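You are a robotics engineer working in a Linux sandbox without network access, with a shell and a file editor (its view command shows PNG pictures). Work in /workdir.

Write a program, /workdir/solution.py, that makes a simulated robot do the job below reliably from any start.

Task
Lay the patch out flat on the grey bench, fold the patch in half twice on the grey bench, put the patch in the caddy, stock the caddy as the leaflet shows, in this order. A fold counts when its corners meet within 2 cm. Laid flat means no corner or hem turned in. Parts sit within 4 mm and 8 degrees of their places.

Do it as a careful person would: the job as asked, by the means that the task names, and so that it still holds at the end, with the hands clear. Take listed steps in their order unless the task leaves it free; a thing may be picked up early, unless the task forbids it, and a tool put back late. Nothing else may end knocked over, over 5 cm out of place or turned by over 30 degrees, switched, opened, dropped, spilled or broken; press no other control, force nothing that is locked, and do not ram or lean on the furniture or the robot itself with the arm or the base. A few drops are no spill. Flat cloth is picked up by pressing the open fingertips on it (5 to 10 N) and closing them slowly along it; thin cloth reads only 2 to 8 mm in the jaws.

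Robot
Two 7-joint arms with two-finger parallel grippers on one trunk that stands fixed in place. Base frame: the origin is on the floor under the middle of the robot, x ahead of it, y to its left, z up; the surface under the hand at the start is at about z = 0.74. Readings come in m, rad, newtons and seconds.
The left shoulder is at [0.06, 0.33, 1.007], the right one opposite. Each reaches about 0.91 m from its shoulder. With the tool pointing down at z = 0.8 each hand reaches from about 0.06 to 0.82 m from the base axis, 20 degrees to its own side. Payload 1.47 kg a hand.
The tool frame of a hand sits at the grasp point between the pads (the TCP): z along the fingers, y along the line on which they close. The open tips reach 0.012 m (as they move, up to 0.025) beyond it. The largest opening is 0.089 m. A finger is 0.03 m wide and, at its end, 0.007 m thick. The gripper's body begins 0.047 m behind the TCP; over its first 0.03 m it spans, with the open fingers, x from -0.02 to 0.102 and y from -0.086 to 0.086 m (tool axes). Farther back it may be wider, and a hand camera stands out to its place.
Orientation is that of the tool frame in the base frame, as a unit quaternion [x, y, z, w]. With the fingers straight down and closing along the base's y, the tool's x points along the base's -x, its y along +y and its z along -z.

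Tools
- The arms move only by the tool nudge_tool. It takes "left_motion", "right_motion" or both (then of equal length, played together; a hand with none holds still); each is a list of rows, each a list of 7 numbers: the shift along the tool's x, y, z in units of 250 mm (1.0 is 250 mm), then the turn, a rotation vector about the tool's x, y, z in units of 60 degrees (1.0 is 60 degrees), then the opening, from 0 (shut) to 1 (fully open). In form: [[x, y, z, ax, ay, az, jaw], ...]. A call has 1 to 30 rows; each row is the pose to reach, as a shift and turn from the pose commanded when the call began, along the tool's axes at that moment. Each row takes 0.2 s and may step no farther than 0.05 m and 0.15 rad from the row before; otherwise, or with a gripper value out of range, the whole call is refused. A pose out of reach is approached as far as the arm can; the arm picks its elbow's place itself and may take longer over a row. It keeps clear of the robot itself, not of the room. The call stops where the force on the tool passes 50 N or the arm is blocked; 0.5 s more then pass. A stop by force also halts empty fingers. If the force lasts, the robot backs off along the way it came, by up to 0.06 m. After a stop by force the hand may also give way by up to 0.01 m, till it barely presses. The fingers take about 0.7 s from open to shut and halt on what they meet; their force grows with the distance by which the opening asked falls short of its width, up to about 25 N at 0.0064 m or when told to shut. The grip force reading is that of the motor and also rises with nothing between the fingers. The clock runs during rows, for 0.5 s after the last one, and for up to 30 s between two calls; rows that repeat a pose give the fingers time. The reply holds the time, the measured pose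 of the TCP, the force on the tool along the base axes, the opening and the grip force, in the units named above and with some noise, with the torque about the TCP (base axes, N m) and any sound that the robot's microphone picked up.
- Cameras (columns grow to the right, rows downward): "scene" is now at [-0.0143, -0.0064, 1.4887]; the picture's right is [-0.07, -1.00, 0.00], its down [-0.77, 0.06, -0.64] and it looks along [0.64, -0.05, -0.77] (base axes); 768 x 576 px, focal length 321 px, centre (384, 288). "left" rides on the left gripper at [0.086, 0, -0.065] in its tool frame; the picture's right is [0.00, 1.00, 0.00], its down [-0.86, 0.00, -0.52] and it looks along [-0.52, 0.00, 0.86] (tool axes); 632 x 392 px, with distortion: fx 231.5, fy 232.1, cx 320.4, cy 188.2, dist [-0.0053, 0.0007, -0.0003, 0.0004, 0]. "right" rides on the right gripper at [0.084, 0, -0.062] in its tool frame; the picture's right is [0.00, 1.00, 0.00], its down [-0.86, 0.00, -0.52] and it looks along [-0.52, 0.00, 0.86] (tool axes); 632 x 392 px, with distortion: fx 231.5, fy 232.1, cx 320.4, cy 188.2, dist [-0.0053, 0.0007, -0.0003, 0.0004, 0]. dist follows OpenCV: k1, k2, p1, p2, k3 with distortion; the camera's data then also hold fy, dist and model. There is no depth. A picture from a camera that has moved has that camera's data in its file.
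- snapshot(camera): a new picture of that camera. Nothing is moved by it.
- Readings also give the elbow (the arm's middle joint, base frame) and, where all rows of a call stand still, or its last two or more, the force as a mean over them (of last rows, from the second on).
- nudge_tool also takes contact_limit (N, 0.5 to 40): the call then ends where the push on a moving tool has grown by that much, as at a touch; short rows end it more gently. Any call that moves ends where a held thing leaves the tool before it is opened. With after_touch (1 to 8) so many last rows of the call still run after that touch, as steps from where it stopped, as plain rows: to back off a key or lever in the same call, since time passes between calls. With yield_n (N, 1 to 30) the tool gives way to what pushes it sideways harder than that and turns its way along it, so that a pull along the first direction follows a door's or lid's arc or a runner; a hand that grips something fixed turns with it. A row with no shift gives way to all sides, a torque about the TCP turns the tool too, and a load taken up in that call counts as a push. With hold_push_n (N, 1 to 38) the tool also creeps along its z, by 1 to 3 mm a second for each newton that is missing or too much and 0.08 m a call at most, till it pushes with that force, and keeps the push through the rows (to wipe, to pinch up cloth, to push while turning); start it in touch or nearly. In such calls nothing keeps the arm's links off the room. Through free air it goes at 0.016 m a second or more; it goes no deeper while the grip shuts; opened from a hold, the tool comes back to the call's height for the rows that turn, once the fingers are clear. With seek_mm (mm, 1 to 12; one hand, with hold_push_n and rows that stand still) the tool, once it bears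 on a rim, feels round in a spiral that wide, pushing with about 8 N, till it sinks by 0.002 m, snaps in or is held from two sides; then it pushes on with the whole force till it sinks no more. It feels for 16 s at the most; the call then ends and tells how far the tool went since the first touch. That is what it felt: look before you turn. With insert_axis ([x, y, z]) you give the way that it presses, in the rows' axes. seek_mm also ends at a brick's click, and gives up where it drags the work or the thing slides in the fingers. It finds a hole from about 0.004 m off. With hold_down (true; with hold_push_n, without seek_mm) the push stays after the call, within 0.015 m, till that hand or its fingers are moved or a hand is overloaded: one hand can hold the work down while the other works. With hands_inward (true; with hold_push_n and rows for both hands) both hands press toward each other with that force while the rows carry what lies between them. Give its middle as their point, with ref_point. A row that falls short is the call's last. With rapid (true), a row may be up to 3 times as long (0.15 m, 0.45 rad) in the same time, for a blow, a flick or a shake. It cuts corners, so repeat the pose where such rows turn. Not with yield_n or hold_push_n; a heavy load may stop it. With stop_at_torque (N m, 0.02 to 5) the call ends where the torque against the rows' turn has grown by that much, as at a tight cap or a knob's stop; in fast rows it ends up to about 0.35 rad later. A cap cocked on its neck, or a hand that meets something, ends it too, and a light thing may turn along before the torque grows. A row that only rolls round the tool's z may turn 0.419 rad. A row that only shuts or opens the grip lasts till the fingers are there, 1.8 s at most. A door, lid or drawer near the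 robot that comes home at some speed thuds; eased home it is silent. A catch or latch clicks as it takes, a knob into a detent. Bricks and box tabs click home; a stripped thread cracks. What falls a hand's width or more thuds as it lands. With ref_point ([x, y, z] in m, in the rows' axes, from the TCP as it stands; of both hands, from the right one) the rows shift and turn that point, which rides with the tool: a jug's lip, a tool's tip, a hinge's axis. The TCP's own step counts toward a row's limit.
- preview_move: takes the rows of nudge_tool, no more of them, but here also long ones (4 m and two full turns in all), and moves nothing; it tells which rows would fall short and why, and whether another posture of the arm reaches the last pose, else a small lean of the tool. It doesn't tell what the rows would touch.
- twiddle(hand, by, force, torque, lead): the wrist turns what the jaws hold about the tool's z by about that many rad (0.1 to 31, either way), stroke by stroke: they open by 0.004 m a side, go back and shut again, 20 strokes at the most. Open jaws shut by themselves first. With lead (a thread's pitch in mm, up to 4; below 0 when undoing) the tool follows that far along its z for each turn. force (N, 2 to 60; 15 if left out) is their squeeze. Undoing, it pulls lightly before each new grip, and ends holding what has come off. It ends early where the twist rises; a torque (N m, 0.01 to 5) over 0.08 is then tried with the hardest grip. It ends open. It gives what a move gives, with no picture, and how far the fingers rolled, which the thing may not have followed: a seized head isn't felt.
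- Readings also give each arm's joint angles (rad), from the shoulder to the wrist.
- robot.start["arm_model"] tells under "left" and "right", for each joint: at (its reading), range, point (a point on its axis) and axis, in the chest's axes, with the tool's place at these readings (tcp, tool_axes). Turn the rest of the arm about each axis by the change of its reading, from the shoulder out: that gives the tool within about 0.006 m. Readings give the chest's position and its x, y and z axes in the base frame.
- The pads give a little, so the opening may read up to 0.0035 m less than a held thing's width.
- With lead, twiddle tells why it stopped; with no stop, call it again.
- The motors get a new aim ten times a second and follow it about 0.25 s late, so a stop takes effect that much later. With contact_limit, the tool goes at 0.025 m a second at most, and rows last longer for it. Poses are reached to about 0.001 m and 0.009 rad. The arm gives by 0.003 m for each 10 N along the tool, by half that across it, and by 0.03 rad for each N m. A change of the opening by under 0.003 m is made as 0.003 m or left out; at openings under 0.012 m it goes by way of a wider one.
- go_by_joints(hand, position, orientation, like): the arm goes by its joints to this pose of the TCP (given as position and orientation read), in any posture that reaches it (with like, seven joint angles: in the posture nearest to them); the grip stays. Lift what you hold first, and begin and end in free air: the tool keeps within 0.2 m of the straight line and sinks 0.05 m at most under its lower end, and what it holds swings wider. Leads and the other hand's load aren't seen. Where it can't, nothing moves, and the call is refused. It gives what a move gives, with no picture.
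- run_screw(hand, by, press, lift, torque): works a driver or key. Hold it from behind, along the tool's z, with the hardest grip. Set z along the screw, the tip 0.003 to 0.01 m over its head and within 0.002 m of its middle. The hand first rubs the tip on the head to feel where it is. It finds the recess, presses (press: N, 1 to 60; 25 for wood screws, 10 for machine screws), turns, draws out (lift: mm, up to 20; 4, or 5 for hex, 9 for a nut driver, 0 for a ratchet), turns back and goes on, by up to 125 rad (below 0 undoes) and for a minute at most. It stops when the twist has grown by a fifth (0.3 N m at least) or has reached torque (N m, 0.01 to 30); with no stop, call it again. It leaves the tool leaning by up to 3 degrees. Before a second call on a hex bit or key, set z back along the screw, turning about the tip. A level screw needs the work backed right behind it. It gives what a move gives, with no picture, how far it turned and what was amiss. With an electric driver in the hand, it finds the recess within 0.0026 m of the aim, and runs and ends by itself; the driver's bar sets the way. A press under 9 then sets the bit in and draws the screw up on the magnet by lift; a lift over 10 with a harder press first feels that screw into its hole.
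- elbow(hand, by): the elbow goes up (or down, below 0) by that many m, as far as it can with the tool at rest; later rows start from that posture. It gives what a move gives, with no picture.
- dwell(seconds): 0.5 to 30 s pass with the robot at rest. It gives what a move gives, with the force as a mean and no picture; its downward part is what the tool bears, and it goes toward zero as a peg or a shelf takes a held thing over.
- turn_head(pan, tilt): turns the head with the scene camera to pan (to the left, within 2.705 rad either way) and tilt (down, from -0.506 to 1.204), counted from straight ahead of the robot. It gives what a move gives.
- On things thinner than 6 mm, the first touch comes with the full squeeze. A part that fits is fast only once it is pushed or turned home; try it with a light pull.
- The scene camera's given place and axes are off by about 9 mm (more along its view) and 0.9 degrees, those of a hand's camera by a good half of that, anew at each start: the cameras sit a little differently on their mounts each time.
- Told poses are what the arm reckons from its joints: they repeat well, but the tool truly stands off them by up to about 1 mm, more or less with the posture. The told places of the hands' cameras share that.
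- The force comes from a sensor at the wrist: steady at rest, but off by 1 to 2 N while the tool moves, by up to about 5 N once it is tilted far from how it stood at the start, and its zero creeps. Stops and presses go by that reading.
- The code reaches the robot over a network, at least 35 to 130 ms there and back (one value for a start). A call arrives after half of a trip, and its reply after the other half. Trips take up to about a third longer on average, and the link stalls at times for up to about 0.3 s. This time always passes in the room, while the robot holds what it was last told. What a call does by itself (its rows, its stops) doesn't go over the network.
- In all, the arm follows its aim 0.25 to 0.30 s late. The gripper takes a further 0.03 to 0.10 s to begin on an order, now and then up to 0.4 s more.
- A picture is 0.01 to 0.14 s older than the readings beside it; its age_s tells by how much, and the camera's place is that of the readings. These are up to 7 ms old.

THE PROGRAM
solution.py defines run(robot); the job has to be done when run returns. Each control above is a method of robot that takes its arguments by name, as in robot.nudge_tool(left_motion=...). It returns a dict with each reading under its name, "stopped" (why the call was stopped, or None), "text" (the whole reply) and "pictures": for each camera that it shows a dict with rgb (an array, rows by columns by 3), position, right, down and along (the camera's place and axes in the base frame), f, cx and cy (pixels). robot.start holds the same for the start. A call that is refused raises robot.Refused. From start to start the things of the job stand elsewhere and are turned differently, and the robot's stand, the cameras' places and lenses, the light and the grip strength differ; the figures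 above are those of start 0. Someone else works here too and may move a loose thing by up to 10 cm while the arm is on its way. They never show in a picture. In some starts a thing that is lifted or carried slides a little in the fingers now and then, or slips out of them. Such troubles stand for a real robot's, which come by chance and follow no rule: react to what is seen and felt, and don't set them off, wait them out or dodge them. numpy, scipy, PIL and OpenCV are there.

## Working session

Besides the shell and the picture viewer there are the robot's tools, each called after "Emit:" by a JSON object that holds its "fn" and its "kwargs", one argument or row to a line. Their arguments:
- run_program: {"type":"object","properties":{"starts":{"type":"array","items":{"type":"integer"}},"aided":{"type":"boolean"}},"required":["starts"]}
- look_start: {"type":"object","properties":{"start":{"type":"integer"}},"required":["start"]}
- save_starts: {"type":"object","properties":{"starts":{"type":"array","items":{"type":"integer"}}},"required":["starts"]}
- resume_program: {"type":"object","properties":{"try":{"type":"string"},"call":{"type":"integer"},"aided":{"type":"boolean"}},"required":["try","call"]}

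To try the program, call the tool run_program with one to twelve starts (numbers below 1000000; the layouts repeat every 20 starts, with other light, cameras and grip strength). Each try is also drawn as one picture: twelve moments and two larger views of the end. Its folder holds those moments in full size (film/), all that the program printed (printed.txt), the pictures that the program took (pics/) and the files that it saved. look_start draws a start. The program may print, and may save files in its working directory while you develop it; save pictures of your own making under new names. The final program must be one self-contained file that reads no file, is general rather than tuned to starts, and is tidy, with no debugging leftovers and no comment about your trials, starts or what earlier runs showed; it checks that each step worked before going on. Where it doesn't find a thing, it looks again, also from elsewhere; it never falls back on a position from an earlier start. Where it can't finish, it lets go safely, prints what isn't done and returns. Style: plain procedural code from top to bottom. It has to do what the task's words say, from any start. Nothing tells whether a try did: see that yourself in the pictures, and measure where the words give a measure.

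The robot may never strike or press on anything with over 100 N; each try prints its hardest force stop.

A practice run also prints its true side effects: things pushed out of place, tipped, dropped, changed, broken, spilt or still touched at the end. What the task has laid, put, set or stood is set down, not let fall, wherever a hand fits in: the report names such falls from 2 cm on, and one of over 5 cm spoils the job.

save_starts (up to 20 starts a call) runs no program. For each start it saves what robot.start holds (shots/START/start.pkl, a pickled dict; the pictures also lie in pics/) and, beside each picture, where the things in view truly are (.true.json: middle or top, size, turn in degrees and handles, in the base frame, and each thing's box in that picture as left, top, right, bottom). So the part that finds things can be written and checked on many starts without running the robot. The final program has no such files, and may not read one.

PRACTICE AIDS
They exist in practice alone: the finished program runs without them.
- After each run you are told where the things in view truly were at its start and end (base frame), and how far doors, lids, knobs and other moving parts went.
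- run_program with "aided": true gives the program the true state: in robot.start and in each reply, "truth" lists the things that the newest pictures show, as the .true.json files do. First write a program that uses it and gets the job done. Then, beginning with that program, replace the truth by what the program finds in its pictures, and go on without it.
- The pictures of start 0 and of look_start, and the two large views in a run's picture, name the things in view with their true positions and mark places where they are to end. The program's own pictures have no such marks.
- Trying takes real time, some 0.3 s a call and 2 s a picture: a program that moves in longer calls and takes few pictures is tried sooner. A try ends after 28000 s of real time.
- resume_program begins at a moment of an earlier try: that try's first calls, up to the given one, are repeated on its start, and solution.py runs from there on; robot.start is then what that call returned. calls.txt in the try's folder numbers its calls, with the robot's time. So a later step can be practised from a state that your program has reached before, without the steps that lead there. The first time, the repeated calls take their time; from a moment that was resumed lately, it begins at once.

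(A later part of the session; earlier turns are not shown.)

```bash
cd /workdir; cat dev/hands.py
```

```text
def width(hand):
    return state["reading"][hand + "_gripper_width"]


def holds(hand):
    return width(hand) > 0.0008


def tips_of(hand):
    p = measured(hand)
    return p[:3] + tips_beyond_tcp(p[6]) * rotation(p).apply([0, 0, 1.0])


def span_now():
    return np.linalg.norm((tips_of("left") - tips_of("right"))[:2])


def middle_now():
    return (tips_of("left") + tips_of("right"))[:2] / 2


def line_now():
    return 90 + wrap(bearing(tips_of("left") - tips_of("right")) - 90)


def slide_fingers(robot, hand, start, end, shift=(0.0, 0.0), force=7):
    """Moves the fingers slowly from one opening to another while they press on the cloth."""
    p, count = measured(hand), max(2, int(abs(end - start) / 0.006))
    rows = [changed(p, jaw=jaw, xy=p[:2] + np.multiply(shift, k / count), heading=p[3] + 0.3 * (k % 2))
            for k, jaw in enumerate(np.linspace(start, end, count + 1))][1:]
    move(robot, {hand: rows + rows[-1:] * 3}, hold_push_n=force)


def hover(robot, grasps, low=False):
    """Brings the open fingers to just above the cloth. A grasp: place, heading, opening, shift while shutting."""
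    for heights, step in (((0.04, 0.04) if low else (0.17, 0.08), 0.045), ((0.028, 0.008), 0.025)):
        if not move(robot, {hand: [tips_at(hand, xy, height, heading, jaw, level=height < 0.1) for height in heights]
                            for hand, (xy, heading, jaw, _) in grasps.items()}, step=step):
            return False
    return True


def gather(robot, hand, jaw, shift=(0.0, 0.0), force=7):
    """Presses the open fingertips on the cloth and closes them along it."""
    move(robot, {hand: [measured(hand)] * 3}, hold_push_n=force - 1)
    slide_fingers(robot, hand, jaw, 0.0, shift, force)


def gather_tight(robot, hand, xy, heading, jaw, force):
    """Gathers the cloth again, a little to the side, where a loop of it props the fingers open."""
    for aside in (0.004, -0.004, 0.002, None):
        gather(robot, hand, jaw, force=force)
        log('GATHER', hand, width(hand), state['reading'][hand+'_grip_force'])  #D
        if aside is None or width(hand) < 0.0075:
            return
        slide_fingers(robot, hand, 0.0, jaw, force=force)
        move(robot, {hand: [changed(measured(hand), z=measured(hand)[2] + 0.012),
                            tips_at(hand, xy + aside * unit(heading + 90), 0.008, heading, jaw, level=True)]})


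def lift_off(robot, hands):
    move(robot, {hand: [changed(measured(hand), z=measured(hand)[2] + 0.025)] for hand in hands})
    return all(holds(hand) for hand in hands)


def pinch(robot, grasps):
    """Pinches the cloth up with each hand. A hand that comes up empty takes more of it."""
    hands = list(grasps)
    for wider in (0.0, 0.016):
        takes = {hand: (grasps[hand][0] + grasps[hand][3] * wider / grasps[hand][2], grasps[hand][1], grasps[hand][2] + wider,
                        grasps[hand][3] * (1 + wider / grasps[hand][2])) for hand in hands}
        if not hover(robot, takes, low=wider > 0):
            return False
        for hand, (_, _, jaw, shift) in takes.items():
            gather(robot, hand, jaw, shift)
        if lift_off(robot, hands):
            return all(holds(hand) for hand in grasps)
        hands = [hand for hand in hands if not holds(hand)]
    return False


def let_go(robot, hands, jaw=0.045):
    move(robot, {hand: [changed(measured(hand), jaw=jaw)] for hand in hands})
    move(robot, {hand: [tips_at(hand, tips_of(hand)[:2], max(0.17, tips_of(hand)[2] - state["bench_z"]), measured(hand)[3], jaw)]
                 for hand in hands})


def park(robot, hand):
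    y, heading = (state["limit"] - 0.27, 45) if hand == "right" else (state["limit"] + 0.5, 0)
    move(robot, {hand: [pose([state["front"] + 0.1, y], 1.06, heading, 0.06)]})
    tidy_posture(robot, hand)


def carry(robot, stations, step=0.045, lean=(0.0, 0.0), **options):
    """Takes both hands along, as they stand to each other. A station: the middle between them, the height,
    the bearing from the right hand to the left and the span."""
    line, paths, fine = line_now(), {}, []
    here = np.array([*middle_now(), (tips_of("left") + tips_of("right"))[2] / 2 - state["bench_z"], line, span_now()])
    for xy, height, turn, span in stations:
        there = np.array([*xy, height, turn, span])
        fine += list(np.linspace(here, there, 2 + int(abs(turn - here[3]) / 25))[1:])
        here = there
    for hand, side in (("left", 0.5), ("right", -0.5)):
        heading = measured(hand)[3] - line
        paths[hand] = [tips_at(hand, [x, y] + side * span * unit(turn), height, heading + turn, 0, lean) for x, y, height, turn, span in fine]
    return move(robot, paths, step=step, **options) and holds("left") and holds("right")


def stretch(robot, height, most):
    """Draws the hands apart till the cloth between them is taut, and gives the span that leaves it just slack."""
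    carry(robot, [(middle_now(), height, line_now(), span_now() + most)], step=0.01, contact_limit=2)
    log('STRETCH', span_now())  #D
    return span_now() - 0.006


def vertices_of(outline):
    hull = cv2.convexHull(outline.astype(np.float32))
    points = cv2.approxPolyDP(hull, 0.009, True)[:, 0].astype(float)
    return points if cv2.contourArea(points.astype(np.float32), True) > 0 else points[::-1]


def corner_angle(outline, vertex, reach=0.06):
    """The angle that the outline makes at a vertex, between points so far from it."""
    k = np.argmin(np.linalg.norm(outline - vertex, axis=1))
    arms = []
    for ring in (np.roll(outline, -k, 0), np.roll(outline, -k - 1, 0)[::-1]):
        far = np.linalg.norm(ring - vertex, axis=1)
        arms.append(ring[np.argmax(far > reach)] - ring[np.argmax(far > 0.2 * reach)])
    return abs(wrap(bearing(arms[0]) - bearing(arms[1])))


def hang_and_trail(robot, outline, turn, jaw):
    """Lifts the patch by an outstanding corner and trails it down on the bench."""
    middle, points, state["held_x"] = middle_of(outline), vertices_of(outline), 0.0
    merits = [np.linalg.norm(point - middle) + 0.2 * (point - middle) @ unit(turn) - max(corner_angle(outline, point, 0.04) - 92, 0) / 400
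              for point in points]
    tip = points[np.argmax(merits)]
    inward = unit(bearing(outline[np.abs(np.linalg.norm(outline - tip, axis=1) - 0.05) < 0.004].mean(0) - tip))
    xy = tip + (jaw / 2 + 0.012) * inward
    heading = azimuth("left", xy) + wrap(bearing(inward) + 90 - azimuth("left", xy), 180)
    held = pinch(robot, {"left": (xy, heading, jaw, inward * jaw / 2)})
    if held:
        tail, way = np.array([state["front"] + 0.33, state["limit"] + 0.07]), unit(132)
        over = np.maximum(middle, [state["front"] + 0.1, state["limit"] + 0.08])
        held = (move(robot, {"left": [tips_at("left", over, 0.25, heading, 0), tips_at("left", over, 0.47, heading, 0),
                                      tips_at("left", tail, 0.47, heading, 0)]}) and
                move(robot, {"left": [tips_at("left", tail + way * ahead, height, heading, 0) for ahead, height
                                      in ((-0.01, 0.43), (0.04, 0.36), (0.25, 0.16), (0.43, 0.01))]}, step=0.035))
    let_go(robot, ["left"], jaw)
    return held


def grasp_near(outline, vertex, along, inward, jaw):
    """Where to pinch along an edge, as near to its end as both fingers find cloth under them."""
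    depths = np.arange(-0.012, 0.06, 0.002)
    for gap in np.arange(0.009, 0.06, 0.003):
        under = [depths[[inside(outline, vertex + a * along + d * inward) > 0 for d in depths]]
                 for a in (gap - 0.002, gap + jaw + 0.002)]
        if min(len(run) for run in under) >= 6:
            depth = max(run[0] for run in under) + 0.011
            if min(run[-1] for run in under) >= depth - 0.004:
                return vertex + (gap + jaw / 2) * along + depth * inward
    return None


def clear_of_parts(xy):
    return min(np.linalg.norm(xy - place) for place, _, _ in state["obstacles"]) > 0.06


def turned(v, degrees):
    return np.linalg.norm(v) * unit(bearing(v) + degrees)


def edge_grasps(outline, right, left, inward, jaw):
    """How the hands take the two ends of an edge, and what that costs in lean and twist; None if they can't."""
    line = 90 + wrap(bearing(left - right) - 90)
    left_xy = grasp_near(outline, left, -unit(line), inward, jaw)
    if not -20 < line < 195 or left_xy is None:
        return None
    for swing in np.sign(azimuth("right", right) - line + 90) * np.array([0, 15, 30, 45]):
        heading = line - 90 + swing
        right_xy = grasp_near(outline, right, unit(line + swing), turned(inward, swing), jaw)
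        if right_xy is None or np.linalg.norm(left_xy - right_xy) < 0.19 or not clear_of_parts(right_xy):
            continue
        p = tips_at("right", right_xy, 0.05, heading, jaw, level=True)
        if np.hypot(*p[4:6]) <= 36 and wrist_span("right", p) < 0.635:
            grasps = {"right": (right_xy, heading, jaw, unit(line + swing) * jaw / 2), "left": (left_xy, line - 90, jaw, -unit(line) * jaw / 2)}
            return grasps, np.hypot(*p[4:6]) / 15 + abs(swing) / 20 + abs(line - 90) / 120
    return None


def best_edge(outline, jaw):
    """The edge of the outline that is most like a whole hem, among those that the two hands can take."""
    points, best = vertices_of(outline), None
    for k, skip in np.ndindex(len(points), 3):
        a, b = points[k], points[(k + skip + 1) % len(points)]
        length, along, inward = np.linalg.norm(b - a), unit(bearing(b - a)), unit(bearing(b - a) + 90)
        depths = (outline - a) @ inward
        if not 0.24 < length < 0.48 or depths.min() < -0.035:
            continue
        tenth = np.floor(10 * (outline - a) @ along / length)
        wavy = np.std([0, 0] + [depths[tenth == n].min() for n in range(10)])
        angles = np.array([corner_angle(outline, a), corner_angle(outline, b)])
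        unlike = min(abs(length - SIDE) / 0.015, 3 + abs(length - SIDE) / 0.04) + np.abs(angles - 90).sum() / 20 + wavy / 0.002
        just_held = max(abs(a[0] - state["held_x"]), abs(b[0] - state["held_x"])) < 0.1
        for right, left, away in ((a, b, True), (b, a, depths.max() < 0.21)):
            found = edge_grasps(outline, right, left, inward, jaw)
            if found is None:
                continue
            cost = unlike + found[1] + 8 * just_held + (0 if away else 10 if area_of(outline) > 0.8 * SIDE ** 2 else 0.5)
            log('  edge', np.round(right, 3), np.round(left, 3), 'len %.3f' % length, angles.round(), 'wavy %.4f' % wavy, away, 'cost %.1f' % cost, 'unlike %.1f' % unlike)  #D
            if best is None or cost < best["cost"]:
                best = dict(cost=cost, inward=inward, hem=depths.max() > 0.21, away=away, jaw=jaw, grasps=found[0])
    return best


def smooth_out(robot, hand, jaw, outward):
    """Sets a pinch down and opens it along the bench, so that the outer finger draws the pleat out."""
    p = measured(hand)
    across = unit(p[3] + 90)
    move(robot, {hand: [p] * 3}, hold_push_n=4)
    slide_fingers(robot, hand, 0.0, jaw, across * np.sign(across @ outward) * jaw / 2, 5)


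def set_down(robot):
    """Lowers what a hand still holds onto the free part of the bench and lets go."""
    for hand, other in (("left", "right"), ("right", "left")):
        if holds(hand) and state["pose"][hand][6] == 0 and tips_of(hand)[2] > state["bench_z"] + 0.06:
            let_go(robot, [other])
            park(robot, other)
            heading, xy = measured(hand)[3], work_middle() - [0, 0.05 if hand == "right" else 0]
            move(robot, {hand: [tips_at(hand, tips_of(hand)[:2], 0.45, heading, 0), tips_at(hand, xy, 0.45, heading, 0),
                                tips_at(hand, xy + [-0.08, 0.05], 0.03, heading, 0)]})
            let_go(robot, [hand])


def lay_by_edge(robot, edge):
    """Lifts the patch by the two ends of an edge and draws it down on the bench with the same face up. Drawn away
    from the robot, it runs over the bench's front edge, which combs out the hem that trails."""
    front, held = state["front"], pinch(robot, edge["grasps"])
    if edge["away"]:
        track = [(-0.03, 0.4), (-0.03, 0.23), (0.1, 0.17), (0.22, 0.05), (0.3, 0.025), (0.345, 0.006)]
    else:
        track = [(0.42, 0.38), (0.42, 0.35), (0.38, 0.31), (0.23, 0.155), (0.09, 0.035), (0.05, 0.006)]
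    y = state["limit"] + (0.05 if edge["hem"] else 0.09)
    if held:
        span = span_now()
        over = np.maximum(middle_now() + 0.08 * edge["inward"], [front + 0.05, y + 0.02 + span / 2 * np.sin(np.radians(line_now()))])
        held = carry(robot, [(over, 0.2, line_now(), span), (over, 0.38, line_now(), span),
                             ([front + track[0][0], y + span / 2 + 0.02], track[0][1], 90, span)])
    if held:
        span, state["held_x"] = stretch(robot, track[0][1], 0.11), front + track[-1][0]
        held = carry(robot, [([front + ahead, y + span / 2], height, 90, span) for ahead, height in track[1:]], step=0.035)
    if held and edge["hem"]:
        for hand, outward in (("right", unit(-90)), ("left", unit(90))):
            smooth_out(robot, hand, edge["jaw"] + 0.01, outward)
    set_down(robot)
    let_go(robot, ["left", "right"], edge["jaw"] + 0.01)
    park(robot, "right")
    return held


def corner_gaps(outline):
    """For each corner of the outline's box, the way from it to the nearest point of the outline."""
    return np.array([outline[np.argmin(np.linalg.norm(outline - corner, axis=1))] - corner for corner in box_of(outline)])


def lies_flat(outline, slack):
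    corners, box = corners_of(outline), box_of(outline)
    log('FLAT?', 'area %.4f' % area_of(outline), np.round(sides_of(corners), 3), np.round(np.linalg.norm(corner_gaps(outline), axis=1), 3), np.round(1000*np.array(truth()['own_corners'])[:,2]-740), truth()['lies_open'], np.round(sides_of(np.array(truth()['own_corners'])), 3))  #D
    return area_of(outline) > 0.965 * SIDE ** 2 and np.linalg.norm(corner_gaps(outline), axis=1).max() < slack


def work_middle():
    return np.array([state["front"] + 0.2, state["limit"] + 0.18])


def lay_flat(robot, outline):
    """Shakes out and lays down the patch, each time by the best hem in sight, till it lies flat."""
    best, stale, jaw = 0.0, 2, 0.036
    for attempt in range(10):
        if outline is None or lies_flat(outline, 0.013 + 0.001 * max(attempt - 5, 0)):
            return outline
        area = area_of(outline)
        edge = best_edge(outline, jaw) if stale < (6 if area > 0.8 * SIDE ** 2 else 2) else None
        log('ACTION', attempt, 'edge' if edge else 'hang', edge and edge['hem'], jaw)  #D
        held = lay_by_edge(robot, edge) if edge else hang_and_trail(robot, outline, 20 + 130 * attempt, jaw + 0.008)
        jaw = 0.036 if held else min(jaw + 0.01, 0.066)
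        outline = see_patch(robot, work_middle())
        if not held:
            stale += 0.7
        elif outline is not None:
            stale = 0 if not edge or area_of(outline) > 1.06 * best else stale + 1
            best = area_of(outline) if not edge else max(best, area_of(outline))
    return outline if outline is not None and lies_flat(outline, 0.02) else None
```

```bash
cd /workdir; cat dev/folds.py dev/dbg.py dev/exp18.py dev/exp19.py
```

```text
def drop_crease(robot, hands, jaw):
    """Lets go of a crease and tips it forward as the fingers leave."""
    move(robot, {hand: [changed(measured(hand), jaw=jaw)] for hand in hands})
    move(robot, {hand: [changed(measured(hand), z=measured(hand)[2] + 0.03, xy=measured(hand)[:2] + [0.03, 0]),
                        changed(measured(hand), z=measured(hand)[2] + 0.07, xy=measured(hand)[:2] + [0.04, 0])] for hand in hands})
    let_go(robot, hands, jaw)


def first_fold(robot, outline):
    """Pinches the patch at both ends of its middle line, lifts it till it hangs double, lowers it before the bench
    and draws it on over the front edge, which keeps both halves taut."""
    right, left = middle_line(outline, 90)
    line, front = bearing(left - right), state["front"]
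    log('FOLD1', right.round(4), left.round(4), truth()['own_corners'])  #D
    inward, jaw = 0.012 * unit(line), 0.038
    grasps = {"right": (right + inward + [P['b1'], 0], line, jaw, np.zeros(2)), "left": (left - inward + [P['b1'], 0], line, jaw, np.zeros(2))}
    held = pinch(robot, grasps)
    log('GATHER', width('right'), width('left'))  #D
    if held:
        span = span_now()
        y = state["limit"] + 0.04 + span / 2
        held = carry(robot, [(middle_now(), 0.2, line_now(), span), ([front + 0.05, y], 0.2, 90, span)])
    if held:
        span = stretch(robot, 0.2, 0.04)
        gaps(robot, 'hang')  #D
        held = (carry(robot, [([front - 0.035, y], 0.2, 90, span), ([front - 0.035, y], 0.04, 90, span), ([front + 0.02, y], 0.02, 90, span)], lean=(-20, 0), step=0.035)
                and carry(robot, [([front + 0.2, y], 0.011, 90, span)], step=0.03))
        gaps(robot, 'drawn')  #D
    set_down(robot)
    drop_crease(robot, grasps, 0.03)
    park(robot, "right")
    return see_patch(robot, [front + 0.14, state["limit"] + 0.2])


def slide_patch(robot, hand, xy, heading, stations):
    """Presses a hand's open fingertips on the patch and slides it over the bench. A station: place and heading."""
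    jaw = 0.08
    hover(robot, {hand: (xy, heading, jaw, None)})
    move(robot, {hand: [measured(hand)] * 4}, hold_push_n=3)
    start = measured(hand)
    move(robot, {hand: [changed(start, xy=start[:2] + place - xy, heading=turn) for place, turn in stations]}, step=0.015, turn=0.1, hold_push_n=3)
    let_go(robot, [hand], jaw)


def gather_together(robot, hands, jaw, force):
    """Presses the open fingertips of both hands on the cloth and closes them along it at one time."""
    for hand in hands:
        move(robot, {hand: [measured(hand)] * 4}, hold_push_n=force)
    jaws = list(np.linspace(jaw, 0, 1 + int(jaw / 0.004))[1:]) + [0.0] * 3
    move(robot, {hand: [changed(measured(hand), jaw=w, z=measured(hand)[2] + tips_beyond_tcp(w) - tips_beyond_tcp(jaw)) for w in jaws] for hand in hands})


def second_fold(robot, outline):
    front, limit = state["front"], state["limit"]
    near, far = middle_line(outline, 0)
    line = bearing(far - near)
    slide_patch(robot, "left", (near + far) / 2, line, [([front + 0.19, limit + 0.19], 0), ([front + 0.19, limit + 0.19], 90), ([front + 0.19, limit + 0.12], 90)])
    outline = see_patch(robot, [front + 0.19, limit + 0.12])
    gaps(robot, 'turned'); shape('STRIP', outline)  #D
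    return fold_two(robot, outline)


def fold_two(robot, outline):
    front, limit = state["front"], state["limit"]
    right, left = middle_line(outline, 90)
    line, jaw = bearing(left - right), P['jaw2']
    log('FOLD2', right.round(4), left.round(4), truth()['own_corners'])  #D
    grasps = {"right": (right + P['in_r'] * unit(line) + [P['b2'], 0], line - 180, jaw, None), "left": (left - P['in_l'] * unit(line) + [P['b2'], 0], line, jaw, None)}
    held = hover(robot, grasps)
    gather(robot, "right", jaw)
    p, wide = measured("right"), P['wide']
    log('GATHER first', width('right'))  #D
    move(robot, {"right": [changed(p, z=p[2] + 0.007, jaw=0.02), changed(p, z=p[2] + 0.005, jaw=wide), changed(p, z=p[2] + 0.004, jaw=wide)]})
    gather(robot, "left", jaw)
    gather(robot, "right", wide)
    log('GATHER', width('right'), width('left'))  #D
    gaps(robot, 'gathered')  #D
    keep('pinch', snapshot(robot, 'left')); keep('pinch', snapshot(robot, 'right'))  #D
    held = lift_off(robot, grasps)
    span = span_now()
    y = limit + 0.04 + span / 2
    held = carry(robot, [(middle_now(), 0.18, line_now(), span), ([front + 0.05, y], 0.18, 90, span)])
    span = stretch(robot, 0.18, 0.04)
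    gaps(robot, 'hang')  #D
    keep('hang', snapshot(robot, 'scene'))  #D
    carry(robot, [([front - 0.035, y], 0.18, 90, span), ([front - 0.035, y], 0.04, 90, span), ([front + 0.02, y], 0.025, 90, span), ([front + 0.17, y], 0.015, 90, span)], lean=(-25, 0), step=0.03)
    gaps(robot, 'drawn')  #D
    drop_crease(robot, grasps, 0.03)
    park(robot, "right")
    return see_patch(robot, [front + 0.13, y])


def scoop_pose(tip, height, lean, jaw):
    """The right hand's pose, pointing down and to the left, with the lower finger's tip at this place and height."""
    p = pose(tip, state["bench_z"] + height, 0, jaw, (0, lean))
    _, y, z = rotation(p).as_matrix().T
    p[:3] -= y * jaw / 2 + tips_beyond_tcp(jaw) * z
    return p


def put_in_caddy(robot, outline, tray):
    front, corners, h = state["front"], hem_corners(outline), P['h']
    k = np.argmin(corners @ unit(45))
    middle, turn = corners.mean(0), wrap(bearing(corners[k - 1] - corners[k]) - 90, 90)
    corner = np.array([front - h, state["limit"] + 0.06])
    park(robot, "left")
    slide_patch(robot, "right", middle, turn, [(corner + turned(middle - corners[k], -turn), 0)])
    c = own_corners(robot); gaps(robot, 'slid'); log('GAPS true', c.tolist(), corner)  #D
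    x, y, lean, jaw, dip = front - 0.023, corner[1], P['lean'], 0.066, P['dip']
    move(robot, {"right": [scoop_pose([x, y - 0.06], 0.15, lean, jaw), scoop_pose([x, y - 0.04], 0.02, lean, jaw)]})
    keep('above', snapshot(robot, 'right'))  #D
    move(robot, {"right": [scoop_pose([x, y - 0.005], -dip, lean, jaw), scoop_pose([x, y + P['deep']], -dip, lean, jaw)]}, step=0.015, contact_limit=6)
    keep('dipped', snapshot(robot, 'right'))  #D
    tip = np.array([x, y + P['deep'] + 0.003])
    move(robot, {"right": [scoop_pose(tip, 0.004, lean, 0.045)]}, step=0.008)
    keep('raised', snapshot(robot, 'right')); gaps(robot, 'raised')  #D
    move(robot, {"right": [scoop_pose(tip, 0.006, lean, w) for w in (0.036, 0.027, 0.018, 0.009, 0, 0, 0)]})
    log('GATHER', width('right'), state['reading']['right_grip_force'])  #D
    keep('shut', snapshot(robot, 'right')); gaps(robot, 'shut')  #D
    u, floor = unit(45), 0.006
    end = tray + [-0.08, -0.07] + tip - corner
    move(robot, {"right": [scoop_pose(tip + 0.03 * u, 0.08, 25, 0), scoop_pose(tip + 0.1 * u, 0.2, 0, 0), scoop_pose(tip + 0.1 * u, 0.33, 0, 0),
                           scoop_pose(end + 0.19 * u, 0.33, 0, 0)]})
    tidy_posture(robot, "right")
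    gaps(robot, 'carried'); keep('carried', snapshot(robot, 'scene'))  #D
    move(robot, {"right": [scoop_pose(end + ahead * u, floor + height, tilt, 0) for ahead, height, tilt in
                           ((0.19, 0.215, 0), (0.16, 0.17, 0), (0.09, 0.1, 10), (0.02, 0.035, 25), (0.0, 0.014, 28))]}, step=0.03)
    gaps(robot, 'down'); keep('down', snapshot(robot, 'right'))  #D
    move(robot, {"right": [scoop_pose(end, floor + 0.014, 28, 0.02), scoop_pose(end - [0, 0.015], floor + 0.018, 25, 0.02), scoop_pose(end - [0, 0.035], floor + 0.04, 20, 0.02),
                           scoop_pose(end - [0, 0.035], 0.17, 0, 0.02)]}, step=0.02)
    return True

import time, pickle, os
_T0=time.time()
def log(*a):
    with open('log.txt','a') as f: print(*a,file=f)
def trace(hands):
    r=state['reading']
    extra=[l for l in r['text'].split('\n') if not l.startswith(('left_','right_','chest','head','clock')) and 'joints allow' not in l]
    log('%6.1f (%5.0f)'%(r['clock'],time.time()-_T0), r['stopped'] or '', *[f"{h[0]} {np.round(measured(h)[:3],4).tolist()} {np.round(measured(h)[3:6]).tolist()} F{r[h+'_force']} w{r[h+'_gripper_width']} g{r[h+'_grip_force']} q{np.round(r[h+'_joint angles'],1).tolist()}" for h in hands], *extra)
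def truth(name='patch'):
    for t in state.get('truth') or []:
        if t['name']==name: return t
_N=[0]
def keep(label,cam):
    t=truth()
    _N[0]+=1
    log('PIC',_N[0],label,t and (t['own_corners'],t['lies_open'],t['top_z']))
    pickle.dump({'cam':cam,'truth':state.get('truth'),'label':label},open('k%03d_%s.pkl'%(_N[0],label),'wb'))
def begin(robot):
    state['reading']=robot.start
    state['truth']=robot.start.get('truth')
    for h in ('left','right'):
        r=robot.start
        sign = -1 if h == "left" else 1
        q=r[h+'_joint angles']
        state['pose'][h]=pose(r[h+'_position'],0,azimuth(h,r[h+'_position'])-sign*np.degrees(q[6]), 0.0 if r[h+'_grip_force']>10 else r[h+'_gripper_width'])
        state['pose'][h]=measured(h)
def own_corners(robot):
    snapshot(robot,'scene'); t=truth()
    if t is None:
        for c in ('left','right'):
            snapshot(robot,c); t=t or truth()
    return np.array(t['own_corners']) if t else np.zeros((4,3))
def gaps(robot,label):
    c=own_corners(robot); t=truth() or {}
    d=np.linalg.norm(c[:,None]-c[None],axis=2)
    log('GAPS',label,np.round(1000*(c-c[0]))[1:].astype(int).tolist(),'max %.0f pairs %.0f'%(1000*d.max(),1000*min(max(d[0,1],d[2,3]),max(d[0,3],d[1,2]))),t.get('lies_open'),t.get('top_z')); return c
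def true_survey():
    b=truth('grey bench')['top']; state['front']=b[0]-0.355; state['left_edge']=b[1]+0.62; state['held_x']=0
    parts=[t for t in state['truth'] if 'tilt' in t and t['name'] not in ('leaflet','caddy')]
    state['obstacles']=[(np.array(t['centre'][:2]),max(t['size'][:2])/2,t['size'][2]) for t in parts]
    lf=truth('leaflet')
    state['limit']=max([t['centre'][1]+(0.07 if t['size'][2]>0.06 else 0.055) for t in parts]+[0.0,lf['centre'][1]+0.26 if lf else b[1]+0.12])
    log('SURVEY',state['front'],state['limit'])

def calibrate_left(robot):
    cams=[]
    for xy,z,heading,lean in [((0.32,0.28),1.10,-20,30),((0.50,0.30),1.04,-80,30),((0.45,0.10),1.05,-150,15),((0.32,-0.05),1.0,-30,35),((0.40,0.0),1.07,60,10),((0.45,0.12),0.98,0,40)]:
        cams.append(look(robot,'left',pose(xy,z,heading,JAW_MAX,lean*unit(heading))))
    state['mount']['left']=mount_error(cams)

def shape(label,o):
    log(label,'box',np.round(sides_of(box_of(o)),3),'area %.4f'%area_of(o),'hems',np.round(sides_of(hem_corners(o)),3),'gaps',np.round(np.linalg.norm(corner_gaps(o),axis=1),3))

def run(robot):
    begin(robot); true_survey()
    c=truth()['centre'][:2]; b=truth('grey bench')['top']; tray=np.array([b[0]-.182,b[1]-.33])
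    settle_posture(robot,'right',pose([0.33,-0.42],1.05,20,JAW_MAX))
    settle_posture(robot,'left',pose([0.35,0.25],1.08,0,JAW_MAX))
    calibrate_left(robot)
    o=lay_flat(robot,see_patch(robot,c))
    print('flat',o is not None, truth()['lies_open'], state['reading']['clock'])
    if o is None: return
    log('STAGE flat',state['reading']['clock'])
    o=first_fold(robot,o); gaps(robot,'fold1'); shape('STRIP',o)
    log('STAGE strip',state['reading']['clock'])
    o=second_fold(robot,o); gaps(robot,'fold2'); shape('SQUARE',o)
    log('STAGE square',state['reading']['clock'])
    park(robot,'left')
    put_in_caddy(robot,o,tray)
    keep('tray',look(robot,'right',pose(tray-[0.06,0],0.95,0,JAW_MAX,(22,0)))); gaps(robot,'tray')
def shape(label,o):
    log(label,'box',np.round(sides_of(box_of(o)),3),'area %.4f'%area_of(o),'hems',np.round(sides_of(hem_corners(o)),3),'gaps',np.round(np.linalg.norm(corner_gaps(o),axis=1),3))
P=dict(b1=0.002,b2=0.002,jaw2=0.088,f2=7,in_r=0.013,in_l=0.01,jaw3=0.07,f3=9,deep=0.113,turn3=0,trail=0.0,first=0,last=2)
def run(robot):
    begin(robot); state['reading']=robot.dwell(seconds=0.5)
    state.update(front=.22,limit=.08,held_x=0); state['mount']['left']=np.array([0.7,-1.2,8.2,3.6,3.4,2.7])/1000
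    snapshot(robot,'scene'); b=truth('grey bench')['top']; tray=np.array([b[0]-.182,b[1]-.33])
    o=see_patch(robot,truth()['centre'][:2])
    if P['first']<1:
        o=first_fold(robot,o); gaps(robot,'fold1'); shape('STRIP',o)
        log('STAGE strip',state['reading']['clock'])
    if P['first']<2:
        o=(second_fold if P['first']<1.5 else fold_two)(robot,o); gaps(robot,'fold2'); shape('SQUARE',o)
        log('STAGE square',state['reading']['clock'])
    if P['last']<3: return

    put_in_caddy(robot,o,tray)
    keep('tray',look(robot,'right',pose(tray-[0.06,0],0.95,0,JAW_MAX,(22,0)))); gaps(robot,'tray')
```

```bash
cd /workdir; cat dev/seq.py; cat dev/g.sh; for s in 0 16; do echo == $s; grep -E "ACTION|FLAT\?" runs/030_start$s/log.txt | cut -c1-200; done; python3 dev/seq.py 030 11 0.45 0 16
```

```text
import glob,subprocess,sys
# seq.py run n scale starts...
run,n,sc=sys.argv[1],int(sys.argv[2]),sys.argv[3]; first=0
if sys.argv[4].startswith('+'): first=int(sys.argv[4]); del sys.argv[4]
fs=[]
for s in sys.argv[4:]:
    a=sorted(glob.glob(f'/workdir/runs/{run}_start{s}/k*see.pkl'))[first:]
    fs+=(a+[a[-1]]*n)[:n]
subprocess.run(['python3','/workdir/dev/km.py','/tmp/m.png',str(n),sc,'crop=150,0,470,290']+fs)
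#!/bin/bash
# g.sh run [starts]
r=$1; shift
for d in $( [ $# -gt 0 ] && for s in "$@"; do echo /workdir/runs/${r}_start$s; done || ls -d /workdir/runs/${r}_*); do echo "== $d"; grep -h 'GAPS\|GATHER\|FOLD\|STRIP\|SQUARE\|STAGE\|stopped\|reach' $d/log.txt | cut -c1-200; grep -A3 -h Traceback $d/printed.txt; done
== 0
FLAT? area 0.0247 [0.077 0.228 0.148 0.141] [0.039 0.031 0.015 0.079] [ 1. 26. 16.  2.] 0.25 [0.086 0.108 0.15  0.154]
ACTION 0 hang None 0.036
FLAT? area 0.0457 [0.317 0.169 0.309 0.062] [0.079 0.004 0.014 0.04 ] [ 8.  1.  1. 13.] 0.45 [0.044 0.219 0.124 0.269]
ACTION 1 edge False 0.036
FLAT? area 0.0323 [0.128 0.3   0.085 0.27 ] [0.03  0.035 0.06  0.032] [ 1.  3.  1. 43.] 0.33 [0.056 0.269 0.072 0.286]
ACTION 2 edge False 0.036
FLAT? area 0.0311 [0.037 0.294 0.131 0.263] [0.064 0.037 0.022 0.035] [3. 1. 2. 1.] 0.31 [0.095 0.234 0.113 0.284]
ACTION 3 hang None 0.036
FLAT? area 0.0277 [0.273 0.13  0.275 0.025] [0.066 0.025 0.016 0.049] [1. 2. 1. 9.] 0.28 [0.043 0.28  0.127 0.186]
ACTION 4 edge False 0.036
FLAT? area 0.0274 [0.24  0.054 0.259 0.076] [0.061 0.036 0.048 0.007] [3. 1. 7. 1.] 0.28 [0.019 0.224 0.073 0.166]
ACTION 5 edge False 0.036
FLAT? area 0.0304 [0.082 0.261 0.1   0.223] [0.019 0.049 0.025 0.058] [ 1.  1. 12.  3.] 0.3 [0.023 0.204 0.045 0.195]
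ACTION 6 hang None 0.036
FLAT? area 0.0355 [0.289 0.152 0.278 0.06 ] [0.062 0.024 0.006 0.065] [28.  7.  1.  6.] 0.36 [0.147 0.199 0.124 0.173]
ACTION 7 edge False 0.036
FLAT? area 0.0448 [0.25  0.271 0.065 0.276] [0.009 0.018 0.138 0.065] [7. 7. 3. 5.] 0.44 [0.249 0.266 0.045 0.204]
ACTION 8 edge True 0.036
FLAT? area 0.0797 [0.286 0.221 0.308 0.299] [0.026 0.069 0.01  0.004] [ 3. 12.  3.  1.] 0.77 [0.303 0.284 0.159 0.313]
ACTION 9 edge True 0.036
FLAT? area 0.0756 [0.303 0.307 0.234 0.23 ] [0.005 0.002 0.072 0.068] [ 3. 22.  5.  1.] 0.73 [0.302 0.298 0.079 0.238]
== 16
FLAT? area 0.0241 [0.119 0.102 0.181 0.19 ] [0.024 0.036 0.088 0.007] [ 1. 12. 18.  1.] 0.24 [0.091 0.119 0.132 0.146]
ACTION 0 hang None 0.036
FLAT? area 0.0420 [0.264 0.16  0.313 0.103] [0.044 0.022 0.016 0.051] [1. 1. 1. 1.] 0.41 [0.163 0.213 0.095 0.157]
ACTION 1 edge False 0.036
FLAT? area 0.0641 [0.306 0.165 0.296 0.254] [0.005 0.017 0.075 0.008] [4. 1. 1. 1.] 0.63 [0.085 0.317 0.228 0.263]
ACTION 2 edge True 0.036
FLAT? area 0.0988 [0.304 0.322 0.296 0.29 ] [0.006 0.005 0.007 0.037] [ 1.  1.  1. 27.] 0.96 [0.331 0.31  0.3   0.277]
ACTION 3 edge True 0.036
FLAT? area 0.1014 [0.307 0.325 0.306 0.294] [0.005 0.007 0.004 0.034] [ 1.  1.  1. 26.] 0.99 [0.331 0.316 0.308 0.287]
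ACTION 4 edge True 0.036
FLAT? area 0.1013 [0.298 0.301 0.323 0.303] [0.032 0.007 0.009 0.005] [ 1.  1.  1. 27.] 0.98 [0.331 0.31  0.311 0.291]
ACTION 5 edge True 0.036
FLAT? area 0.0819 [0.263 0.292 0.256 0.287] [0.034 0.007 0.029 0.005] [ 1.  1.  1. 27.] 0.8 [0.301 0.242 0.209 0.291]
ACTION 6 edge True 0.036
FLAT? area 0.0814 [0.271 0.291 0.257 0.275] [0.035 0.007 0.026 0.005] [ 1.  1.  2. 27.] 0.79 [0.293 0.244 0.201 0.291]
ACTION 7 hang None 0.036
FLAT? area 0.0356 [0.326 0.09  0.348 0.06 ] [0.036 0.045 0.048 0.047] [1. 1. 1. 2.] 0.36 [0.292 0.089 0.198 0.162]
ACTION 8 edge False 0.036
FLAT? area 0.0784 [0.306 0.206 0.304 0.245] [0.027 0.014 0.074 0.033] [ 1.  1.  1. 30.] 0.76 [0.267 0.142 0.316 0.246]
ACTION 9 edge True 0.036
FLAT? area 0.0832 [0.251 0.284 0.3   0.262] [0.009 0.05  0.031 0.044] [1. 3. 1. 1.] 0.8 [0.28  0.218 0.282 0.241]
```

View /tmp/m.png

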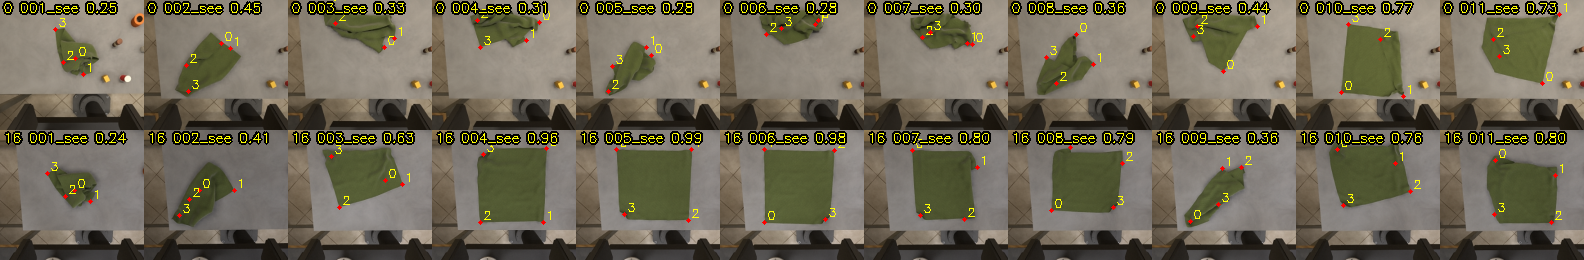

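```bash
cd /workdir; for s in 1 3 4 6 7 9 11 13 15 17; do echo == $s; grep -E "FLAT\?|GAPS fold1" runs/030_start$s/log.txt | tail -2| cut -c1-200; grep -c ACTION runs/030_start$s/log.txt; done; cat dev/km.py
```

```text
== 1
FLAT? area 0.1021 [0.324 0.301 0.326 0.306] [0.007 0.008 0.006 0.007] [4. 1. 1. 1.] 0.99 [0.331 0.315 0.335 0.306]
GAPS fold1 [[-2, 11, -6], [-263, -168, -7], [-258, -173, -7]] max 316 pairs 13 0.51 0.754
5
== 3
FLAT? area 0.1004 [0.303 0.32  0.304 0.326] [0.007 0.007 0.007 0.004] [1. 2. 1. 6.] 0.97 [0.328 0.311 0.331 0.312]
GAPS fold1 [[29, -6, 0], [255, 214, 0], [246, 194, 9]] max 333 pairs 30 0.52 0.761
3
== 4
FLAT? area 0.1035 [0.306 0.323 0.303 0.324] [0.009 0.007 0.009 0.011] [1. 1. 1. 1.] 0.99 [0.331 0.31  0.329 0.31 ]
GAPS fold1 [[247, 221, 15], [262, 203, 7], [9, -11, -1]] max 333 pairs 25 0.51 0.758
7
== 6
FLAT? area 0.1021 [0.324 0.302 0.317 0.304] [0.009 0.007 0.011 0.009] [1. 1. 1. 8.] 0.99 [0.333 0.314 0.319 0.307]
GAPS fold1 [[-9, 6, -2], [263, 167, -2], [258, 164, 8]] max 316 pairs 12 0.5 0.758
7
== 7
FLAT? area 0.0991 [0.323 0.297 0.313 0.3  ] [0.011 0.01  0.01  0.009] [1. 1. 1. 1.] 0.97 [0.335 0.31  0.321 0.305]
GAPS fold1 [[-3, 8, 0], [234, 214, 0], [237, 204, 1]] max 317 pairs 10 0.51 0.757
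5
== 9
FLAT? area 0.0990 [0.308 0.312 0.283 0.325] [0.008 0.008 0.025 0.01 ] [2. 2. 1. 1.] 0.95 [0.322 0.277 0.332 0.315]
FLAT? area 0.1020 [0.326 0.305 0.319 0.296] [0.007 0.007 0.006 0.016] [2. 5. 1. 1.] 0.98 [0.329 0.297 0.335 0.31 ]
8
== 11
FLAT? area 0.1004 [0.303 0.322 0.303 0.319] [0.009 0.006 0.004 0.011] [1. 2. 1. 1.] 0.98 [0.33  0.313 0.33  0.316]
GAPS fold1 [[-252, -215, 3], [-259, -211, 0], [-8, 3, 0]] max 334 pairs 9 0.51 0.754
4
== 13
FLAT? area 0.1030 [0.306 0.32  0.306 0.329] [0.006 0.012 0.006 0.005] [ 1.  3.  1. 19.] 0.99 [0.336 0.313 0.317 0.309]
GAPS fold1 [[314, 126, -2], [314, 118, -1], [19, 9, 19]] max 338 pairs 28 0.51 0.762
6
== 15
FLAT? area 0.1026 [0.305 0.321 0.303 0.324] [0.012 0.006 0.013 0.007] [2. 1. 3. 1.] 0.98 [0.327 0.31  0.329 0.31 ]
GAPS fold1 [[254, 214, 0], [253, 226, 0], [-3, 13, 0]] max 339 pairs 13 0.51 0.754
7
== 17
FLAT? area 0.1018 [0.297 0.325 0.31  0.328] [0.009 0.008 0.006 0.004] [ 1. 15.  7.  1.] 0.98 [0.325 0.311 0.329 0.305]
GAPS fold1 [[-8, 20, 13], [229, 220, 10], [244, 198, 0]] max 318 pairs 28 0.52 0.758
4
import sys,glob,pickle,re,numpy as np,cv2,os
sys.path.insert(0,'/workdir/dev')
from core import project
# usage: km.py out cols scale [crop=l,t,r,b] files...
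out,cols,sc=sys.argv[1],int(sys.argv[2]),float(sys.argv[3]); fs=sys.argv[4:]
crop=(0,0,632,392)
if fs[0].startswith('crop='): crop=tuple(map(int,fs[0][5:].split(',')));fs=fs[1:]
w,h=int((crop[2]-crop[0])*sc),int((crop[3]-crop[1])*sc)
W=np.zeros((((len(fs)+cols-1)//cols)*h,cols*w,3),np.uint8)
for i,f in enumerate(fs):
    d=pickle.load(open(f,'rb'));cam=d['cam'];im=cam['rgb'].copy()
    off=np.array([68,40]) if im.shape[0]==576 else np.array([0,0])
    im=im[off[1]:off[1]+392,off[0]:off[0]+632][crop[1]:crop[3],crop[0]:crop[2]]
    im=cv2.resize(im,(w,h),interpolation=cv2.INTER_CUBIC if sc>1 else cv2.INTER_AREA)
    txt=re.search(r'start(\d+)',f).group(1)+' '+os.path.basename(f)[1:-4]
    for t in d['truth'] or []:
        if t['name']=='patch':
            txt+=' %.2f'%t['lies_open']
            for k,uv in enumerate((project(cam,t['own_corners'])-off-crop[:2])*sc):
                if np.abs(uv).max()<5000:
                    cv2.circle(im,tuple(int(v) for v in uv),2,(255,0,0),-1);cv2.putText(im,str(k),(int(uv[0])+3,int(uv[1])-3),0,0.4,(255,255,0),1)
    cv2.putText(im,txt,(3,12),0,0.45,(0,0,0),3);cv2.putText(im,txt,(3,12),0,0.45,(255,255,0),1)
    W[(i//cols)*h:(i//cols+1)*h,(i%cols)*w:(i%cols+1)*w]=im
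cv2.imwrite(out,W[...,::-1])
```

```bash
cd /workdir; cat dev/wipe_old.py; cat dev/exp17.py; ls runs/030_start13/k* runs/030_start4/k* runs/030_start3/k* runs/030_start17/k*| tr '\n' ' '; python3 dev/km.py /tmp/m.png 3 2 crop=180,20,450,250 runs/030_start16/k005_see.pkl runs/030_start16/k006_see.pkl runs/030_start13/k007_see.pkl runs/030_start17/k005_see.pkl runs/030_start3/k004_see.pkl runs/030_start4/k008_see.pkl
```

```text
def wipe_corner(robot, outline, k):
    """Holds the patch down with one finger while the other wipes out over a corner that stands up."""
    box, gap = box_of(outline), corner_gaps(outline)[k]
    inward = unit(bearing(gap + 0.01 * unit(bearing(box[k - 2] - box[k]))))
    reach = min(2 * np.linalg.norm(gap) + 0.035, 0.09)
    xy = box[k] + reach * inward
    heading = azimuth("left", xy) + wrap(bearing(inward) + 90 - azimuth("left", xy), 180)
    if hover(robot, {"left": (xy, heading, 0.0, None)}):
        move(robot, {"left": [measured("left")] * 3}, hold_push_n=5)
        slide_fingers(robot, "left", 0.0, reach - 0.012, -inward * (reach - 0.012) / 2, 5)
    let_go(robot, ["left"], reach - 0.012)



def run(robot):
    begin(robot); robot.dwell(seconds=0.5)
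    state.update(front=.32,limit=.1,held_x=0.67,obstacles=[(np.array([.393,.045]),.017,.042),(np.array([.546,.004]),.011,.062)]); state['mount']['left']=np.array([-1.4,3.2,1.2,.8,1,-1.5])/1000
    o=see_patch(robot,work_middle())
    for n in range(3):
        lay_by_edge(robot,best_edge(o,0.036))
        o=see_patch(robot,work_middle()); lies_flat(o,0.014)
        bad=[k for k in range(4) if np.linalg.norm(corner_gaps(o)[k])>0.011 and box_of(o)[k][0]<0.5]
        for k in bad: wipe_corner(robot,o,k)
        if bad: o=see_patch(robot,middle_of(o)); lies_flat(o,0.014)
runs/030_start13/k001_see.pkl runs/030_start13/k002_see.pkl runs/030_start13/k003_see.pkl runs/030_start13/k004_see.pkl runs/030_start13/k005_see.pkl runs/030_start13/k006_see.pkl runs/030_start13/k007_see.pkl runs/030_start13/k008_see.pkl runs/030_start13/k009_see.pkl runs/030_start13/k010_tray.pkl runs/030_start17/k001_see.pkl runs/030_start17/k002_see.pkl runs/030_start17/k003_see.pkl runs/030_start17/k004_see.pkl runs/030_start17/k005_see.pkl runs/030_start17/k006_see.pkl runs/030_start17/k007_see.pkl runs/030_start17/k008_tray.pkl runs/030_start3/k001_see.pkl runs/030_start3/k002_see.pkl runs/030_start3/k003_see.pkl runs/030_start3/k004_see.pkl runs/030_start3/k005_see.pkl runs/030_start3/k006_see.pkl runs/030_start3/k007_tray.pkl runs/030_start4/k001_see.pkl runs/030_start4/k002_see.pkl runs/030_start4/k003_see.pkl runs/030_start4/k004_see.pkl runs/030_start4/k005_see.pkl runs/030_start4/k006_see.pkl runs/030_start4/k007_see.pkl runs/030_start4/k008_see.pkl runs/030_start4/k009_see.pkl runs/030_start4/k010_see.pkl runs/030_start4/k011_tray.pkl 
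```

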